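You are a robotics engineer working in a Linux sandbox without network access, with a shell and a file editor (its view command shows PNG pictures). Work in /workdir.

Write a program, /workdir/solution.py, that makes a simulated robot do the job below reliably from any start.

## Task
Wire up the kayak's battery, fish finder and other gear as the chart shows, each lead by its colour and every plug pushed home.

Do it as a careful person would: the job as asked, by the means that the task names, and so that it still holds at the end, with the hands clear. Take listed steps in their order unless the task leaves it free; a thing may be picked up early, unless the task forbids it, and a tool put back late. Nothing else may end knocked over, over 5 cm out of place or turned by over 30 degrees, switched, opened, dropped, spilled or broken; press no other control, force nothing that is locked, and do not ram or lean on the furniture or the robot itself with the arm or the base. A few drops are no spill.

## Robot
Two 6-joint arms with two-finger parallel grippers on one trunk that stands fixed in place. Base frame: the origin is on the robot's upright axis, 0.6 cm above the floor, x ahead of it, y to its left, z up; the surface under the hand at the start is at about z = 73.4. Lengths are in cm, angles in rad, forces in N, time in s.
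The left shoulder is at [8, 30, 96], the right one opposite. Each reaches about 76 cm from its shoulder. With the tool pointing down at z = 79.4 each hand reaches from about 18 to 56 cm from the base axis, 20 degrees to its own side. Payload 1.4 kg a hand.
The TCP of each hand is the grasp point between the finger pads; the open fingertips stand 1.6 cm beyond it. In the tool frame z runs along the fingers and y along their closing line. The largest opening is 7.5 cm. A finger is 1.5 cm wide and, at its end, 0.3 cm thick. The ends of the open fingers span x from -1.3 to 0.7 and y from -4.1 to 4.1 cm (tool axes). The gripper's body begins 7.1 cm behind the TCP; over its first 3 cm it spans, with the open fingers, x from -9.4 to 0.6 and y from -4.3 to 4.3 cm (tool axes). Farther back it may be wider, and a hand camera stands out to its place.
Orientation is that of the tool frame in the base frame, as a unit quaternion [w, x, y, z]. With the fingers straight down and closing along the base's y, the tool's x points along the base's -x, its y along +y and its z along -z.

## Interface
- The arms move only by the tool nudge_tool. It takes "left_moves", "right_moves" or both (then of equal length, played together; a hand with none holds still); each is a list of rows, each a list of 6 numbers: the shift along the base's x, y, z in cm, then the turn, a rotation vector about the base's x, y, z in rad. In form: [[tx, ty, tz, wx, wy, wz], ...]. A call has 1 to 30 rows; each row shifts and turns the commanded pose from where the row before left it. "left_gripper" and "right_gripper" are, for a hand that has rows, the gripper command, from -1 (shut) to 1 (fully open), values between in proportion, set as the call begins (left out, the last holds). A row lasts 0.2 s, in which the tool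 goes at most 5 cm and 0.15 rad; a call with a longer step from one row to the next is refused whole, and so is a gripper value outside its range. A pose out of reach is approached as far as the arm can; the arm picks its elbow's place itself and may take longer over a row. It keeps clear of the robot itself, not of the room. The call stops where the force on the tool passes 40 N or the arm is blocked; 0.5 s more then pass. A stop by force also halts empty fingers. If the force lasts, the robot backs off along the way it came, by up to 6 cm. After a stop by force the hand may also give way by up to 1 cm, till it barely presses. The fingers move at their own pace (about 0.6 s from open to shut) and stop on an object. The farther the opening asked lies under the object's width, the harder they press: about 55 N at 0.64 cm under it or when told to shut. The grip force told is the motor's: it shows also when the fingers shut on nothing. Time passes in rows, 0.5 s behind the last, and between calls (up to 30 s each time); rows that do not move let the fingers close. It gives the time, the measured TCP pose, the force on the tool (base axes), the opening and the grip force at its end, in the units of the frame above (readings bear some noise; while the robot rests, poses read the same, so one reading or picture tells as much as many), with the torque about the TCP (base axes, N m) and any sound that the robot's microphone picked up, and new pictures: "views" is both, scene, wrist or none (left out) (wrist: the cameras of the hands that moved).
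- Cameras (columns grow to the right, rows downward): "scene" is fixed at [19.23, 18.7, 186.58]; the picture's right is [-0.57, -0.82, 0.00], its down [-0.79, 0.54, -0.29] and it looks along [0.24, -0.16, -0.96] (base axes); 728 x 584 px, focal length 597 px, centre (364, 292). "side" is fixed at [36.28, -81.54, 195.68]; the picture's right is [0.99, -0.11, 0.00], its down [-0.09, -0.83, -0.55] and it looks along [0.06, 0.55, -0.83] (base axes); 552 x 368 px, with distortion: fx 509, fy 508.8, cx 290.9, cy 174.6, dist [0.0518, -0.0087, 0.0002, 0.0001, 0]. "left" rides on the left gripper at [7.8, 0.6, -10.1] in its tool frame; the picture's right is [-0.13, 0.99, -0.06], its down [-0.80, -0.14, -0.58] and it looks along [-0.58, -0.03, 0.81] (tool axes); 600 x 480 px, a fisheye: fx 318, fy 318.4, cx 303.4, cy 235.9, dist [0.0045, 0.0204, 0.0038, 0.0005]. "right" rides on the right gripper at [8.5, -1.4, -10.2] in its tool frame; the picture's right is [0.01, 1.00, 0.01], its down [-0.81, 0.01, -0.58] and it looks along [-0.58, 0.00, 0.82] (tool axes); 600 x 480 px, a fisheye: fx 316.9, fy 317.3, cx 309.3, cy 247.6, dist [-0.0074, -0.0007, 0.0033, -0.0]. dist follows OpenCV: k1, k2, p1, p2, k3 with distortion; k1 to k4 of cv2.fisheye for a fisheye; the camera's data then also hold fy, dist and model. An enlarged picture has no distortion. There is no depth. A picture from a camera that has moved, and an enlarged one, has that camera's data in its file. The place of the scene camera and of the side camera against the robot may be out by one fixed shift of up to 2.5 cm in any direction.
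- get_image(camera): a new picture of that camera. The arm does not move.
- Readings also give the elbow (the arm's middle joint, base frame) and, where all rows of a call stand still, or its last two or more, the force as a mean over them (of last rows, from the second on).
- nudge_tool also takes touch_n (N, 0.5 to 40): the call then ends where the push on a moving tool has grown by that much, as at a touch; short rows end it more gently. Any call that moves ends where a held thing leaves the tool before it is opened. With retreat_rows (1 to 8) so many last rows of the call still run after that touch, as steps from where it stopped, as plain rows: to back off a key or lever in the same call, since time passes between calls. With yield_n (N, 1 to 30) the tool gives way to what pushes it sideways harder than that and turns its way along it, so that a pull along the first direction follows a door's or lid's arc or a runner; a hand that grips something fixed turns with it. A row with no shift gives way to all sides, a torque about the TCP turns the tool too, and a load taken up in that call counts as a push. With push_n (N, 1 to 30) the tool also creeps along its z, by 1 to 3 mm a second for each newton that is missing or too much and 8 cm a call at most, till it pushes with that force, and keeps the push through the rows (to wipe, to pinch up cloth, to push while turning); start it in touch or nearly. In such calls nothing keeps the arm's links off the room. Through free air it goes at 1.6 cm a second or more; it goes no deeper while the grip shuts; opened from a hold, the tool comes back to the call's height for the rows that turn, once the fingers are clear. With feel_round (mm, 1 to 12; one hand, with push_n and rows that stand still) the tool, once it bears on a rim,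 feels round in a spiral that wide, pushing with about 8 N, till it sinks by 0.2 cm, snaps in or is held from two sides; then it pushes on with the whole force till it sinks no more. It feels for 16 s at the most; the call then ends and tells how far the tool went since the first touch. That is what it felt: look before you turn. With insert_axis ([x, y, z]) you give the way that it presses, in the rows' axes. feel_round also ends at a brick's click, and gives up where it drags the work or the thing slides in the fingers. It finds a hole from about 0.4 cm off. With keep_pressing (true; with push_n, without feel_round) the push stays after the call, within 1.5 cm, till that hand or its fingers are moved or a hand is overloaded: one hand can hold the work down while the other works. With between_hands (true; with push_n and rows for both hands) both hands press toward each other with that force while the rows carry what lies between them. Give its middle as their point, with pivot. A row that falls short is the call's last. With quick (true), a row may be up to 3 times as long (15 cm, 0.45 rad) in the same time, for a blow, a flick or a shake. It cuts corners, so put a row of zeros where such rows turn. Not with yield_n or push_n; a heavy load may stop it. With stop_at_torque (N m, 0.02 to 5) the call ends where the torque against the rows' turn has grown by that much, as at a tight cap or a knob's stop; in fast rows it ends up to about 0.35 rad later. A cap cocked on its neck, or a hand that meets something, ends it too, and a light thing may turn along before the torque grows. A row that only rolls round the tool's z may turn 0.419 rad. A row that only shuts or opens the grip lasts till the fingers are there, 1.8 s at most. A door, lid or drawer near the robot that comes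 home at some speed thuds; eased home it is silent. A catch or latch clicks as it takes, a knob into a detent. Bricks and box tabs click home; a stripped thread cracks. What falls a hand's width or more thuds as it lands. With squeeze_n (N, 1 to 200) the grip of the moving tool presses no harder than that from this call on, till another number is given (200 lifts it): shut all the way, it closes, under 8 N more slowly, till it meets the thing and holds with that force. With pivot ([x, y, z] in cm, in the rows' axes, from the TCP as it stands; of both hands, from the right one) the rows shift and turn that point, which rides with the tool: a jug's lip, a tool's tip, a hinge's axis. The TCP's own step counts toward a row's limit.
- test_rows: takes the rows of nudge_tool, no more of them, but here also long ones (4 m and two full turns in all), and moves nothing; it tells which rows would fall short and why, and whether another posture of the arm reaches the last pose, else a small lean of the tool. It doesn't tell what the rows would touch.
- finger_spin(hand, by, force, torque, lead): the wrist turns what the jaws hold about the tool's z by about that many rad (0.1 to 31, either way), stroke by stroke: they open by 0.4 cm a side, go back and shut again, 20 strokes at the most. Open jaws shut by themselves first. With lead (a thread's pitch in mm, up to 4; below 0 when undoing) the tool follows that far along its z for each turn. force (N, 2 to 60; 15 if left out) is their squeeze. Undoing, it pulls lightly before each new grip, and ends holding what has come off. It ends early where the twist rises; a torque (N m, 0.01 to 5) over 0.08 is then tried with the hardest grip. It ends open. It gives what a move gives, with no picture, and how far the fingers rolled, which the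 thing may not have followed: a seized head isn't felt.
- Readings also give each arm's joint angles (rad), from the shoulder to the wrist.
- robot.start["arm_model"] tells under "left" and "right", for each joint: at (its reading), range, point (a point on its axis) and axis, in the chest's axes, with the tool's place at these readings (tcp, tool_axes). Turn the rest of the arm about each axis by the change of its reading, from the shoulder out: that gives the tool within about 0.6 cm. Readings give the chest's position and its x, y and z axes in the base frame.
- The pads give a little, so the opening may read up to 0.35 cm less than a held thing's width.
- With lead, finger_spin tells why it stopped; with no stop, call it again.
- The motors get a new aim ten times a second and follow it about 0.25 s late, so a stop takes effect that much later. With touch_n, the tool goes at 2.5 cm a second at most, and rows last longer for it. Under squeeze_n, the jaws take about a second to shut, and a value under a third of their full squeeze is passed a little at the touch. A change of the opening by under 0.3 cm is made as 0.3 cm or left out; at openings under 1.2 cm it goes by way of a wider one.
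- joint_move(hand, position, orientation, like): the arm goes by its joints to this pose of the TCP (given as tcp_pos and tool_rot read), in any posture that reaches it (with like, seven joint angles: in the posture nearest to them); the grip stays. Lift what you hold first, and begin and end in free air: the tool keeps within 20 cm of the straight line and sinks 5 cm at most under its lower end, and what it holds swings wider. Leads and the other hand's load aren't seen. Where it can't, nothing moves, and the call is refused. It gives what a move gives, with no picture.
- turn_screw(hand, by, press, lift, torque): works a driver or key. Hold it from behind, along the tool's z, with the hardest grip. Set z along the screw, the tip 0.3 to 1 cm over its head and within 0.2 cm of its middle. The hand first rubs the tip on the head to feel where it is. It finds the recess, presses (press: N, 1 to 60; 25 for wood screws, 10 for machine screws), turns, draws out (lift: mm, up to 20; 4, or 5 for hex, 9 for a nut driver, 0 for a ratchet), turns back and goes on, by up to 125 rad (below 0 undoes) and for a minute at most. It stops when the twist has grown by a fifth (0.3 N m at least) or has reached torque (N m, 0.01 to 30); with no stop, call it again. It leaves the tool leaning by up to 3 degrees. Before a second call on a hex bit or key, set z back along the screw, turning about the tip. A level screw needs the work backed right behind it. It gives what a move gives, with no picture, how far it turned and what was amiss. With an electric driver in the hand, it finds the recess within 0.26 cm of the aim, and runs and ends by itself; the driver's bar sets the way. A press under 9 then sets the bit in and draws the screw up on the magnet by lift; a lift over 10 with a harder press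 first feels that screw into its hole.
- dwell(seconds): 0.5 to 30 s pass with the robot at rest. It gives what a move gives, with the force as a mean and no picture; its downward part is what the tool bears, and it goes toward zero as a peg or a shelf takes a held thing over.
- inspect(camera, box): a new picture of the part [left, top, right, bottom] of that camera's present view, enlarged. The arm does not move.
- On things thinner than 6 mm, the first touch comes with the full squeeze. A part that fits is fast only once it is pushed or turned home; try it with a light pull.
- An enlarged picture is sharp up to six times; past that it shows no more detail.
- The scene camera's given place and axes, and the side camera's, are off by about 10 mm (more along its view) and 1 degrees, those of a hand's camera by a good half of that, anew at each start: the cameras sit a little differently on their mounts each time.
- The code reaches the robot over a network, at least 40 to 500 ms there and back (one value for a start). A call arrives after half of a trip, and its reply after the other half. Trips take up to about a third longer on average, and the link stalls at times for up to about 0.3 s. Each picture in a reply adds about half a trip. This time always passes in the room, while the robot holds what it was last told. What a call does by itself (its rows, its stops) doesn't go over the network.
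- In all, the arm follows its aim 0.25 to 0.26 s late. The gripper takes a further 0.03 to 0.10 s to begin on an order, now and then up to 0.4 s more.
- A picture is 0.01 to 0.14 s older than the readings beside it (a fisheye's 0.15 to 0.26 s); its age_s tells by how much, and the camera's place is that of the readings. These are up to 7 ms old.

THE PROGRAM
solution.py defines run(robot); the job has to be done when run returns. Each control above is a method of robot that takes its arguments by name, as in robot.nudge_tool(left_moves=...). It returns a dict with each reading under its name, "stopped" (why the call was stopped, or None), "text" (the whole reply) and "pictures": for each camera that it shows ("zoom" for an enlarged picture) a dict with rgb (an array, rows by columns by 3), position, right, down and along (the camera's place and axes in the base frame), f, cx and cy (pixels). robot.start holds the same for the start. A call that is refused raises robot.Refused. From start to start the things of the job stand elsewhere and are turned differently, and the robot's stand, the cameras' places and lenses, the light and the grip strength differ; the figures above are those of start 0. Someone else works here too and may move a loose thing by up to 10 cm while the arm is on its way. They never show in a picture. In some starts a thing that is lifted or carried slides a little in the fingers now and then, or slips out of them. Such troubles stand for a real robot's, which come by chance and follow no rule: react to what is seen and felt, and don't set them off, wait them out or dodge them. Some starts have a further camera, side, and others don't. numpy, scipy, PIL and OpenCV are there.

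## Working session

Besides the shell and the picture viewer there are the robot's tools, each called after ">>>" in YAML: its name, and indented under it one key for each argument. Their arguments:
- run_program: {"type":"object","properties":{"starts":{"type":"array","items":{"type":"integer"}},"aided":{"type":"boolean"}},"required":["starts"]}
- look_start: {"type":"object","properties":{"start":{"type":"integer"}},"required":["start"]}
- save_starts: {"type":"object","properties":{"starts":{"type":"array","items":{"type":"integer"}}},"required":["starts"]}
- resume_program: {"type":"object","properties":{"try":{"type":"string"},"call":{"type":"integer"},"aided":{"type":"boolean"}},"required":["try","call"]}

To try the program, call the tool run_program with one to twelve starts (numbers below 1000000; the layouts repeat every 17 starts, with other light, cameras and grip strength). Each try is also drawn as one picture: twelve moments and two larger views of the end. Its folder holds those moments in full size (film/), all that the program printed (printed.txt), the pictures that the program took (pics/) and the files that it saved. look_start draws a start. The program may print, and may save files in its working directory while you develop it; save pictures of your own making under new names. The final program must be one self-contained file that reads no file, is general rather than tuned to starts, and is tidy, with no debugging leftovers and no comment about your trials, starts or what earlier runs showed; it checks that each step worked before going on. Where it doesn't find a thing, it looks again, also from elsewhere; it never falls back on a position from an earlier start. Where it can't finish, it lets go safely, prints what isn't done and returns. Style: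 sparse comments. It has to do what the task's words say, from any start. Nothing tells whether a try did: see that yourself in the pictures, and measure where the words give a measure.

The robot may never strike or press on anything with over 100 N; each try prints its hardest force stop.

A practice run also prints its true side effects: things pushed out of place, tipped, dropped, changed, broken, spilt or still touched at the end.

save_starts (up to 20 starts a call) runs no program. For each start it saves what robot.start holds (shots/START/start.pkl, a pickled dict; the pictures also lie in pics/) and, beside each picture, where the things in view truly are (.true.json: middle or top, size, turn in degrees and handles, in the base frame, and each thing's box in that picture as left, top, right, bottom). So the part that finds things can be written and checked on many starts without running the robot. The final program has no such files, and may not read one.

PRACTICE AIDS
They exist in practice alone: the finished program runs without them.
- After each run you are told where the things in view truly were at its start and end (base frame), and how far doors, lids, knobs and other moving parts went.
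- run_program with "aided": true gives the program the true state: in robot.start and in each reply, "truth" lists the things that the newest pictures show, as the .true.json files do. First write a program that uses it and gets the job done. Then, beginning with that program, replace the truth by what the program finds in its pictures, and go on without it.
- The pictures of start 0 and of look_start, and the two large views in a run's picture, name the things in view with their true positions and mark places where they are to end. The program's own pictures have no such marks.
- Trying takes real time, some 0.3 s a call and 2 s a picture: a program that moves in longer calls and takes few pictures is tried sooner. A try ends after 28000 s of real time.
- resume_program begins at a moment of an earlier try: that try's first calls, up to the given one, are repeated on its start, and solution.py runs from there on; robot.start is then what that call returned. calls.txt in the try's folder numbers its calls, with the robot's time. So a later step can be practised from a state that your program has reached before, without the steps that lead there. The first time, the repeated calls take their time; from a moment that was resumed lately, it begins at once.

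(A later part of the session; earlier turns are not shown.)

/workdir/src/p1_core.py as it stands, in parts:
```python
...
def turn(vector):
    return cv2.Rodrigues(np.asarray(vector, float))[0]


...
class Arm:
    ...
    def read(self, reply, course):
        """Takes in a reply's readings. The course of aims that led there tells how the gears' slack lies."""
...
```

```bash
cd /workdir && cat > lg.py <<'E'
import sys,re,glob
def rounds(run):
    t=open('/workdir/runs/%s/printed.txt'%run).read().rstrip()
    for part in re.split(r'\n(?=\[\d+\] (?:LOOK|pressing))',t)[1:]:
        n=re.match(r'\[(\d+)',part)[1];o=[n]
        for l in part.split('\n'):
            l=re.sub(r'\[ *(-?[\d.]+) +(-?[\d.]+) +([67]\d\.\d?) *\]',lambda m:'(%.0f,%.0f)'%(float(m[1]),float(m[2])),l)
            if 'LOOK' in l or l.startswith(('seated','   ends')): continue
            if m:=re.search(r'\] shift (\S+) (y-?\d+) r\S+ s(\S+) .*-> \(G\((.*?)\) (\S+) .*turn(-?\d+)\) \w~?(\S+)',l): o.append('SH %s%s%s by %s %s>%s t%s'%(m[1],m[2],'?'*(m[3]=='0.00'),m[4].replace(' ',''),m[5][1:] if '~' in m[5] else '',m[7],m[6]))
            elif m:=re.search(r'examine (.) .*-> \( (\S+) (y-?\d+) r(-?\d+)',l):
                if len(o)<2: o.append(m[1]+' '+m[2]+m[3]+(' r'+m[4])*(abs(int(m[4]))>4))
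            elif m:=re.search(r'take G\((.*?)\).*w([\d.]+)$',l):
                if not o[1].startswith('SH'): o.append(m[1][2:].replace(' r0',''))
            elif m:=re.search(r'held \[ *(\S+) +(\S+?) *\].*line_up .* s[\d.]+ (\S+) .*?(\S+) -?1.00 -> .* r(\d+) s(\S+)',l): o.append('%s.%s h%s r%s'%(m[3][:3],m[4][:3],m[2],m[5])+(' s'+m[6])*(float(m[6])<1))
            elif m:=re.match(r'push tilt(-?\d+) roll(-?\d+) .*(HOME|MISS)',l):
                s=re.findall(r'(-?\d+)N:(-?[\d.]+)',l);f=max(s,key=lambda x:int(x[0]));o.append('%s%s %sN d%s'%(('t%s '%m[1])*(abs(int(m[1]))>0),m[3],f[0],f[1])+' BLOCKED'*('stopped' in l))
            elif 'pressing' in l: o.append('PRESS')
            elif m:=re.search(r'examine (.) (\S+) (y-?\d+).*!!',l):
                if len(o)<2: o.append(m[1]+' '+m[2]+m[3])
            elif l.endswith('!!'): pass
            else: o.append(re.sub(r' +',' ',l.replace('TROUBLE the','!').replace('array','').replace('; the commanded pose is now the measured one',''))[:150])
        yield ' '.join(o).replace('0.','.') if 0 else ' '.join(o)
for a in sys.argv[1:]:
    if a[0]=='-': continue
    for d in sorted(glob.glob('/workdir/runs/'+a)):
        R=list(rounds(d.split('/')[-1]));print('==',d.split('/')[-1])
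        for r in R:
            if '-b' not in sys.argv or re.search(r'!|MISS|#|DONE|TROUBLE|Error|MOVED',r): print(r)
E
python3 lg.py 021_start34 021_start36 021_start42
```

```text
== 021_start34
27 R g(46,-13)y82 l48 bat.SOL h-0.06 r48 MISS 21N d0.84  # 57 force [([ 16.8, 4.3, -10.5])]  # 58 force [([ 9.1, 2. , -10. ])]  # 59 force [([ 11.8, 2. , -10.2])]
61 PRESS HOME 18N d0.79
75 R w(29,20)y79 l48 bat.LIG h0.19 r47 HOME 18N d1.26
106 L r(40,50)y101 l42 fis.POW h0.04 r42 t2 HOME 21N d1.10
137 SH g(45,-21)y-57 by ll15r0 ~(40,-2)>(39,3) t0 ! green lead cannot be taken there
143 SH r(48,11)y-37 by ll35r0 ~(42,16)>(33,31) t-45
160 L r(31,22)y-93 l42 bat.FIN h0.05 r41 t6 MISS 22N d0.59  # 188 force [([15. , -0.6, -9.9])]
192 PRESS HOME 22N d0.97
207 R w(41,-37)y-77 ! white plug cannot be taken as it lies
212 SH y(23,26)y-178? by ll15r0rev ~(29,26)>(33,32) t-90  # 221 force [([-3.1, 1. , 10.3])]  # 222 force [([-3.8, 1.2, 17.4])]  # 223 force [([-3.1, 0.1, 15.2])]
228 L y(32,43)y84 l42 tra.SON h0.01 r41 HOME 15N d0.93
255 SH y(50,21)y-18? by ll15r0 ~(39,28)>(36,44) t0 ! yellow lead is not where it was seen
260 SH y(46,22)y-27? by ll15r0rev ~(39,32)>(37,44) t-45
276 SH y(22,38)y-144? by ll15r0rev ~(27,41)>(33,36) t68  # 283 left hand out of reach, approached as far as the arm can: row 4 (row 4: the arm would meet the robot's body; short by 0.4 cm and 0.0 rad) [(([0 TROUBLE an arm was stopped: it fell short
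284 SH y(22,38)y-152? by ll15r0rev ~(30,42)>(33,38) t68  # 294 force [([-3.7, -0.5, 9.9])]  # 295 force [([-3.2, -2. , 11.2])]
300 SH y(27,24)y-115 by ll15r0 >(33,19) t45
316 L y(33,20)y-98 l42 fis.SON h0.03 r42 t2 HOME 19N d0.97
344 SH w(41,-37)y-72 by rl15r0 ~(40,-33)>(38,-29) t0
360 R w(40,-33)y-63 r7 l48 ste.LIG h-0.03 r48 HOME 21N d0.92
389 R b(44,-38)y-91 l48 liv.PUM h0.02 r48 HOME 19N d0.70
417 SH b(42,6)y63 by rl15r0 ~(38,-4)>(38,-9) t68
434 R g(45,-21)y-58 l48 sol.SOL h-0.09 r49 HOME 18N d0.81
463 R b(33,3)y108 l48 bat.PUM h0.06 r47 s0.74 MISS 22N d0.46 ! blue plug has slipped in the fingers
501 SH b(41,6)y57 by rl15r0rev ~(39,-17)>(42,-33) t23
518 SH b(36,-10)y70 by rl15r0 ~(34,-21)>(37,-37) t0
534 SH b(22,-9)y108? by rl15r0rev ~(34,-26)>(52,-41) t68
550 SH b(29,-34)y163? by rl15r0rev ~(32,-35)>(38,-35) t-90
566 SH b(28,-31)y159? by rl15r0rev ~(32,-32)>(40,-18) t-68  # 577 force [([-2.4, 0.3, 9.3])]
582 SH b(28,-22)y149? by rl15r0rev ~(32,-26)>(41,-40) t-68
598 SH b(28,-31)y160? by rl15r0rev ~(34,-33)>(42,-18) t-68 DONE 9 cpu 121.765716553 real 1552.731380224228
== 021_start36
27 L y(39,46)y80 l48 tra.SON h0.02 r48 MISS 22N d0.63  # 55 force [([ 22.7, 0.9, -16.7])]
59 PRESS HOME 24N d1.11
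75 R b(38,-35)y-84 l48 liv.PUM h-0.06 r48 MISS 22N d0.28  # 102 force [([ 18.5, 1.4, -13. ])]
106 PRESS HOME 25N d1.32
122 R b(33,3)y88 l45 bat.PUM h-0.06 r45 HOME 14N d0.92
152 L r(44,6)y-60 l48 r12 bat.FIN h-0.03 r49 MISS 22N d0.42 bat.FIN h0.01 r48 MISS 22N d0.44 bat.FIN h0.03 r48 MISS 22N d0.44 ! red plug does not go into battery FINDER
218 SH y(38,10)y-66 by ll15r0rev ~(41,32)>(42,40) t-23  # 230 force [([ 6.6, 1.3, -14.2])]  # 231 force [([ 0.9, -10.4, -6.6])]
234 L r(37,28)y84 l48 fis.POW h-0.13 r50 MISS 21N d0.95  # 261 force [([ 26.2, -1.7, -21.1])]  # 262 force [([ 7.8, 0.6, -7.8])]  # 263 force [([10.2, 0. , -7.6])]
265 PRESS HOME 13N d0.48
277 L r(35,-5)y-78 l48 bat.FIN h-0.16 r48 HOME 21N d0.92
308 R w(45,-19)y-77 l42 r12 ste.LIG h-0.11 r42 t2 MISS 23N d0.46  # 338 force [([ 14.9, 0.6, -11. ])]
342 PRESS HOME 25N d0.68
358 SH y(36,13)y-77 by ll15r0 ~(35,19)>(34,27) t23
374 L y(33,19)y-67 l48 fis.SON h-0.01 r48 MISS 22N d0.68  # 401 force [([ 23.5, 0.5, -20.9])]  # 403 force [([ 7.1, 0.7, -7.7])]
405 PRESS HOME 24N d0.44
421 R w(34,16)y93 TROUBLE a pose is out of reach
== 021_start42
27 R b(25,-40)y-105 l48 liv.PUM h-0.14 r48 HOME 19N d0.68
56 R b(37,2)y66 r5 l45 bat.PUM h-0.11 r46 HOME 18N d0.81
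89 L y(50,43)y46 l48 tra.SON h-0.03 r48 HOME 21N d0.88
119 L y(46,11)y-39 l48 fis.SON h-0.1 r49 HOME 18N d0.74
148 L r(40,5)y-88 l48 bat.FIN h0.02 r48 HOME 15N d1.01
177 R r(31,25)y85 l48 fis.POW h0.14 r48 HOME 14N d1.44
207 R w(28,30)y71 ! white lead is not where it was seen
214 SH g(45,-5)y113? by rl15r-20 ~(45,-16)>(39,-26) t45 ! fingers do not hold the green lead as they should
228 SH g(36,-34)y-136 by rl35r0rev >(32,-30) t45
244 L g(31,-31)y-103 ! green lead is not where it was seen
250 SH g(46,-3)y45 by rl15r0 ~(37,-14)>(31,-24) t-68
268 L g(22,-36)y-109 l48 r12 sol.SOL h-0.01 r49 s0.98 HOME 9N d1.41
296 SH g(48,-14)y-46 by rl15r0rev ~(37,-19)>(38,-24) t23  # 307 force [([-0.1, -0.7, 10.9])]  # 308 force [([-1.2, -2.1, 12.7])] ! fingers do not hold the green lead as they should  # 309 force [([-0.1, -0.6, 10.8])]
310 R g(38,1)y45 l45 bat.SOL h-0.05 r44 t2 HOME 18N d0.65
343 R w(28,30)y70 l48 bat.LIG h0.14 r47 HOME 21N d1.24
375 R w(27,-38)y-58 l48 r-12 ste.LIG h0.15 r47 MISS 22N d0.40  # 403 force [([ 20.7, -2.5, -16.8])]
407 PRESS MISS 31N d0.85
425 PRESS HOME 21N d0.48
440 DONE 10 cpu 71.842626751 real 886.3502242565155
```

```bash
cd /workdir && wc -l src/*.py && cat build.sh && ls
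```

```text
    94 src/d1.py
    44 src/dev_base.py
    27 src/dev_survey.py
    17 src/e1.py
    22 src/e2.py
    23 src/e3.py
    37 src/e4.py
    23 src/e5.py
    22 src/e6.py
     7 src/e7.py
    47 src/e8.py
    37 src/e9.py
    34 src/fit.py
   392 src/p1_core.py
   114 src/p2_rig.py
   105 src/p3_ports.py
   246 src/p4_plugs.py
   216 src/p5_board.py
   219 src/p6_plan.py
   318 src/p7_job.py
    72 src/sfm.py
    46 src/x0.py
  2162 total
#!/bin/sh
cd /workdir; cat src/p[0-9]*.py src/dev_base.py $(for x in "$@"; do echo src/$x.py; done) > solution.py; python3 -m py_compile solution.py
__pycache__
build.sh
dl.py
ed.py
fits.py
lg.py
lg.sh
lib.py
mont.py
pics
runs
shots
solution.py
src
src_old
start0
tmp
```

```bash
cd /workdir && cat src/p7_job.py
```

```text
# ---------------------------------------------------------------- the job

CHART = {
    'red': (('battery', 'FINDER'), ('fish finder', 'POWER')),
    'white': (('battery', 'LIGHT'), ('stern light', 'LIGHT')),
    'blue': (('battery', 'PUMP'), ('livewell pump', 'PUMP')),
    'green': (('battery', 'SOLAR'), ('solar panel', 'SOLAR')),
    'yellow': (('fish finder', 'SONAR'), ('transducer', 'SONAR')),
}
LATENESS = {'red': 0, 'yellow': 0, 'green': 0, 'blue': 2, 'white': 5}  # leads that span others' ports go last
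TRIAL_OFFSETS = [(0, 0), (0, 0), (0, 0.2), (0, 0), (0, -0.2), (0.2, 0), (0, 0), (-0.2, 0)]  # across and up

# Poses for the first look round, left hand then right: x, outwards, z, yaw outwards, lean.
SURVEY = [((31, 30, 93, 0, 15),) * 2, ((31, 34, 90, 40, 35),) * 2, ((32, 44, 88, -35, 40),) * 2,
          ((33, 22, 85, 0, 45),) * 2, ((33, 45, 97, 10, 10), (32, 2, 86, -10, 42)),
          ((35, 40, 99, -50, 50), (33, 5, 97, -35, 20)), ((33, 25, 100, 0, 40),) * 2,
          ((33, 5, 97, -35, 20), (35, 40, 99, -50, 50)), ((32, 2, 86, -10, 42), (33, 45, 97, 10, 10))]


class Job:
    def __init__(self, robot):
        self.rig = Rig(robot)
        self.board = self.planner = None
        self.setbacks = []

    # ---- looking

    def views_from(self, paths, **options):
        self.rig.glide(paths, **options)
        return [self.rig.look(arm) for arm in paths]

    def survey(self):
        rig = self.rig
        views = [View(rig.robot.start['pictures'][arm.name], arm) for arm in rig.arms]
        for stop in SURVEY:
            views += self.views_from({
                arm: straight_path(arm, arm.joints, tool_pose([x, y * arm.side, z], yaw * arm.side, lean)) or [arm.joints]
                for arm, (x, y, z, yaw, lean) in zip(rig.arms, stop)})
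        calibrate(rig.arms, views)
        row = port_row(find_rings(views))
        if row is None:
            raise Trouble('the ten ports were not found')
        self.board = Board(row)
        self.planner = Planner(self.board, rig.arms)

    def look_out(self, aside):
        goals = {arm: self.planner.lookout(arm, aside) for arm in self.rig.arms}
        for arm, goal in goals.items():
            if arm.pose[1, 3] * arm.side < 12:
                self.rig.glide({arm: self.planner.route(arm, goal)})
        views = self.views_from({arm: self.planner.route(arm, goal) for arm, goal in goals.items()})
        self.board.follow_battery(views)
        return Scene(self.board, views)

    def examine(self, arm, piece):
        """Looks down on a plug or cable from close by. Gives the view, the piece as it shows, and what lies round it."""
        self.travel(arm, self.planner.overhead(arm, piece.centre), opening=OPENING)
        view = self.rig.zoom(arm, piece.centre, 6)
        clutter = Clutter([view], level_grid(piece.centre, (6, 6), 0.06))
        if isinstance(piece, Stretch):
            seen = clutter.fit_stretch(piece)
        else:
            seen = fit_plug([view], piece, UP, [0.5, 0.5, 0.25, 0.15, 0.12], [0.3, 0.15, 0.07])
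            seen.score *= body_colour(view, seen) == piece.colour
        if seen.score < 0.55:
            self.setbacks.append(('look', piece))
            raise Trouble(f'the {piece.colour} lead is not where it was seen')
        return view, seen, clutter

    def gauge(self, arm, held, port):
        """One close picture of the held plug and the port."""
        self.check_grip(arm, held)
        centre = place(arm.pose, held.centre)
        return self.rig.zoom(arm, (centre + port.centre) / 2, 2.2 + norm(np.cross(centre - port.centre, port.inward)) / 2)

    # ---- moving

    def travel(self, arm, goal, held=None, **options):
        other = self.rig.other(arm)
        if min(place(goal, HAND)[:, 1] * arm.side) < 4 and other.pose[1, 3] * other.side < 36:
            aside = tool_pose([24, 44 * other.side, self.board.middle[2] + 21], 40 * other.side, 10)
            self.rig.glide({other: self.planner.route(other, aside)})
        self.rig.glide({arm: self.planner.route(arm, goal, held)}, **options)

    def take(self, grasp, view, piece):
        """Picks a plug or a cable up. Gives it in the tool frame."""
        rig, arm = self.rig, grasp.arm
        self.travel(arm, shifted(grasp.pose(piece), UP * LIFT))
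        if not isinstance(piece, Stretch):
            views = [view, rig.zoom(arm, piece.centre, 4)]
            closer = fit_plug(views, piece, UP, [0.15, 0.15, 0.3, 0.05, 0.1], [0.2, 0.1, 0.06])
            piece = closer if closer.score > 0.3 else piece
        pose = grasp.pose(piece)
        for rise in (1.8, 0.8, 0, 0):
            rig.line(arm, shifted(pose, UP * rise), pace=0.8)
            miss = place(arm.pose, PAD) - place(pose, PAD)
            if miss[2] > rise + 1.3 or abs(miss @ piece.axis) < 0.15 and miss[2] < 0.12:
                break
        if miss[2] > (0.7 if isinstance(piece, Stretch) else 0.3):
            raise Trouble(f'the fingers do not get down beside the {piece.colour} lead')
        rig.grip(arm, 0)
        held = piece.moved(np.linalg.inv(arm.pose))
        held.centre[1], held.axis = 0, unit(held.axis * [1, 0, 1])
        self.check_grip(arm, held)
        rig.line(arm, shifted(pose, UP * LIFT), pace=1.2)
        self.check_grip(arm, held)
        return held

    def check_grip(self, arm, held):
        width = 2 * held.radius * held.scale
        if not max(0.08, width - 0.45) < arm.opening < width + 0.05:
            raise Trouble(f'the fingers do not hold the {held.colour} lead as they should')

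    def lay_down(self, arm):
        """Lowers the hand to the bench, lets go and rises."""
        rig, pose = self.rig, arm.pose
        camera = self.board.height(place(pose, arm.camera[:3, 3])) - 1.8
        drop = min(camera, self.board.height(place(pose, FINGERTIPS)).min() - 0.15)
        if drop > 0.4:
            rig.line(arm, shifted(pose, -UP * drop), pace=1)
        rig.grip(arm, OPENING)
        rig.line(arm, shifted(pose, UP * (LIFT - drop)), pace=1.2)

    # ---- plugging in

    def before_port(self, arm, held, port, gap):
        """The tool's pose with the held plug's tip so far in front of the port."""
        cost, *angles = self.planner.plugging(arm, held, port)
        if cost == np.inf:
            raise Trouble(f'the {held.colour} plug sits badly in the fingers')
        return pose_holding(held, self.board.seated_plug(port, held.colour, PIN * held.scale + gap), *angles)

    def line_up(self, arm, held, port, side):
        """Holds a plug beside its port, then before it, and measures both. Gives the plug in the tool frame."""
        board, right = self.board, np.cross(port.inward, UP)
        before, share = self.before_port(arm, held, port, 3), 0.3
        for aside in (1.4, 3, -3):
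            self.travel(arm, shifted(before, (right * aside * side + UP * 2.3) * board.scale), held)
            if port.device == 'battery' and board.follow_battery([self.rig.look(arm)]):
                raise Trouble('the battery has moved')
            view = self.gauge(arm, held, port)
            ring = sight_ring(view, port.centre, port.inward, RING_RADIUS * board.scale)
            if ring and ring[1] > share:
                port.centre, share = ring
            if share > 0.5:
                break
        if share <= 0.3:
            raise Trouble(f'the port {port} is not seen')
        self.rig.line(arm, self.before_port(arm, held, port, 2.4), pace=1.1)
        held = fit_held([view, self.gauge(arm, held, port)], held)
        if held.score < 0.6:
            raise Trouble(f'the {held.colour} plug has slipped in the fingers')
        return held

    def plug_in(self, arm, held, port, side):
        rig = self.rig
        for _ in range(3):
            across, up = TRIAL_OFFSETS[port.misses % len(TRIAL_OFFSETS)]
            port.misses += 1
            held = self.line_up(arm, held, port, side)
            touching = shifted(self.before_port(arm, held, port, 0), np.cross(port.inward, UP) * across + UP * up)
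            for gap in (1.2, 0.5, 0):
                rig.line(arm, shifted(touching, -port.inward * gap), pace=0.3 + gap / 3)
            if norm(place(arm.pose, held.centre) - place(touching, held.centre)) < 0.9:
                port.home = self.push(arm, held, port, touching, most=22)
            if not port.home:
                rig.line(arm, shifted(touching, -port.inward * 2.2), pace=0.6)
            if port.home or (place(arm.pose, held.at(PLUG_TIP)) - port.centre) @ port.inward > -0.6:
                port.colour, port.misses = held.colour, 0
                return self.release(arm, port, None if port.home else shifted(touching, port.inward * 0.4))
        raise Trouble(f'the {held.colour} plug does not go into {port}')

    def push(self, arm, held, port, touching, most):
        """Pushes straight along the port, harder and harder. Tells whether the plug snapped home."""
        rig, tip = self.rig, held.at(PLUG_TIP)
        joints, deeper = (arm.joints_for(shifted(touching, port.inward * depth), arm.joints, -0.1) for depth in (0, 1))
        lag = arm.droop + JOINT_PLAY * np.tanh((deeper - joints) / 0.003)
        torques, strength = arm.loading(joints, tip, port.inward)
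        depth, last, snapped = 0, 0, False

        def press(forces):
            # The joints are springs: each aim lies as far beyond its place as its share of the push needs.
            aims = joints + (deeper - joints) * depth + lag + np.outer(forces, torques * (1 / JOINT_STIFFNESS + JOINT_FLEX))
            return rig.follow({arm: list(aims)})['stopped']

        rig.heard('snap')
        for force in np.unique(np.minimum([3, 9, 13, 16, 19, 22, 25, 28, 31], min(most, strength))):
            stopped = press([(last + force) / 2] + [force] * 3)
            last, snapped = 0 if stopped else force, rig.heard('snap')
            miss = place(arm.pose_at(arm.joints - JOINT_FLEX * torques * last), tip) - place(touching, tip)
            depth = miss @ port.inward
            if snapped or stopped or depth > 1.7 or norm(miss - port.inward * depth) > 0.7:
                break
        press([last * 0.6, last * 0.3, 0])
        return snapped or rig.heard('snap')

    def release(self, arm, port, rest=None):
        """Lets go of a plug in its port, from a pose in which the arm is slack."""
        if rest is not None:
            self.rig.line(arm, rest, pace=0.8)
        self.rig.follow({arm: [arm.joints + arm.droop]})
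        self.rig.grip(arm, OPENING)
        self.rig.line(arm, shifted(arm.pose, UP * 3 - port.inward * 1.5), pace=0.8)

    def press_home(self, port):
        """Takes a plug that sits in its port with a lower hand, which can push harder, and pushes it home."""
        rig = self.rig
        port.misses += 1
        arm, held, roll = self.planner.pressing(port)
        touching = pose_holding(held, self.board.seated_plug(port, port.colour, PIN * held.scale), roll)
        pose = shifted(touching, port.inward * 0.45)
        self.travel(arm, shifted(pose, UP * 3 - port.inward), opening=OPENING)
        for rise in (1.6, 0.6, 0):
            rig.line(arm, shifted(pose, UP * rise), pace=0.8)
        rig.grip(arm, 0)
        if arm.opening < 0.8:
            port.colour = None
        else:
            port.home = self.push(arm, held, port, touching, most=HARDEST_PUSH) or port.misses > 1
        self.release(arm, port)

    def let_go(self):
        """Lays down what a hand holds, clear of the gear, and raises the hands off the bench."""
        for arm in self.rig.arms:
            if arm.opening < OPENING - 0.25:
                pose = arm.pose
                if self.board.height(pose[:3, 3]) > 3:
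                    back = max(0, 9 - self.board.clearance(self.board.at_height(pose[:3, 3], 1)))
                    self.rig.line(arm, shifted(pose, -self.board.inward * back), pace=1.5)
                self.lay_down(arm)
            elif self.board.height(arm.pose[:3, 3]) < 5:
                self.rig.line(arm, shifted(arm.pose, UP * 4))

    # ---- the steps

    def connect(self, end, port, arm, patience):
        """Takes a plug and plugs it in."""
        view, plug, clutter = self.examine(arm, end.plug)
        grasp = self.planner.direct(plug, port, [arm])[1]
        if not grasp or crowding(clutter, plug, grasp.along) > patience:
            raise Trouble(f'the {end.colour} plug cannot be taken as it lies')
        held = self.take(grasp, view, plug)
        self.plug_in(arm, held, port, np.sign((end.cable[-1] - port.centre) @ np.cross(port.inward, UP)))

    def shift(self, end, port, clutter):
        """Moves a lead so that its plug lies better."""
        grasp, piece, motion = self.planner.shift(end, [port], clutter, lambda piece: self.tried('hold', piece))
        self.setbacks.append(('hold', piece))
        view, piece, clutter = self.examine(grasp.arm, piece)
        if crowding(clutter, piece, 0) > 16 * self.tried('shift', end.plug) or self.planner.taking(grasp, piece) == np.inf:
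            raise Trouble(f'the {end.colour} lead cannot be taken there')
        held = self.take(grasp, view, piece)
        self.travel(grasp.arm, motion @ grasp.arm.pose, held)
        self.lay_down(grasp.arm)

    # ---- the whole

    def open_ports(self, colour):
        return [self.board.ports[name] for name in CHART[colour] if not self.board.ports[name].colour]

    def tried(self, step, piece):
        """How often a step was tried on a piece where it lies now."""
        return sum(step == other_step and piece.colour == other.colour and norm(piece.centre - other.centre) < 1.6
                   for other_step, other in self.setbacks)

    def rank(self, end, port, ends, clutter):
        """How late a plug should go into a port, so that no lead gets buried or pushed off the bench."""
        board = self.board
        loose = [other.colour for other in ends if other.colour != end.colour]
        course = np.linspace(end.cable[:-1], end.cable[1:], 5)
        rank = (LATENESS[end.colour] + 0.3 * board.front(end.cable).mean() - 4 * board.beyond(end.plug.centre)
                + 5 * clutter.at(clutter.mask(loose).astype(float), course).max() + 3 * port.misses)
        ports = self.open_ports(end.colour)
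        if len(ports) == 1:
            return rank - 10
        far, onward = end.cable[-1], unit(end.cable[-1] - end.cable[-8])
        crossed = (far - end.plug.centre) @ unit(port.centre - ports[port is ports[0]].centre)
        slack = max(0, 0.85 * TRACE_STEP * len(end.cable) - norm(far - port.centre))
        risk = board.beyond(far + (onward - 0.3 * board.inward) * slack)
        return rank + max(0, crossed) + 0.25 * slack + 2 * risk

    def next_step(self, scene):
        ends = [end for colour in CHART if self.open_ports(colour) for end in scene.loose_ends(colour)]
        choices = [(self.rank(end, port, ends, scene.clutter), end, port)
                   for end in ends for port in self.open_ports(end.colour)]
        best = np.inf, None, None, None
        for rank, end, port in sorted(choices, key=lambda choice: choice[0]):
            cost = rank + 22 + 7 * self.tried('shift', end.plug)
            best = (cost, end, port, None) if cost < best[0] else best
            cost = rank + crowding(scene.clutter, end.plug, -0.6) + 18 * self.tried('connect', end.plug)
            if end.plug.score and cost + 1 < best[0]:
                effort, grasp = self.planner.direct(end.plug, port, self.rig.arms)
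                best = (cost + 0.5 * effort, end, port, grasp) if cost + 0.5 * effort < best[0] else best
        _, end, port, grasp = best
        if not end:
            raise Trouble('no loose plug is seen')
        self.setbacks.append(('connect' if grasp else 'shift', end.plug))
        if grasp:
            self.connect(end, port, grasp.arm, 17 * (1 + self.tried('shift', end.plug)))
        else:
            self.shift(end, port, scene.clutter)

    def wire(self):
        ports = self.board.ports.values()
        for aside in itertools.islice(itertools.cycle((22, 18, 26)), 30):
            try:
                unsure = [port for port in ports if port.colour and not port.home and port.misses < 4]
                if unsure:
                    self.press_home(unsure[0])
                    continue
                scene = self.look_out(aside)
                print('seated', [scene.shows_seated(port, port.colour) for port in ports if port.colour])
                if all(port.colour for port in ports):
                    return
                self.next_step(scene)
            except Trouble as trouble:
                print('TROUBLE', trouble)
                self.let_go()
```

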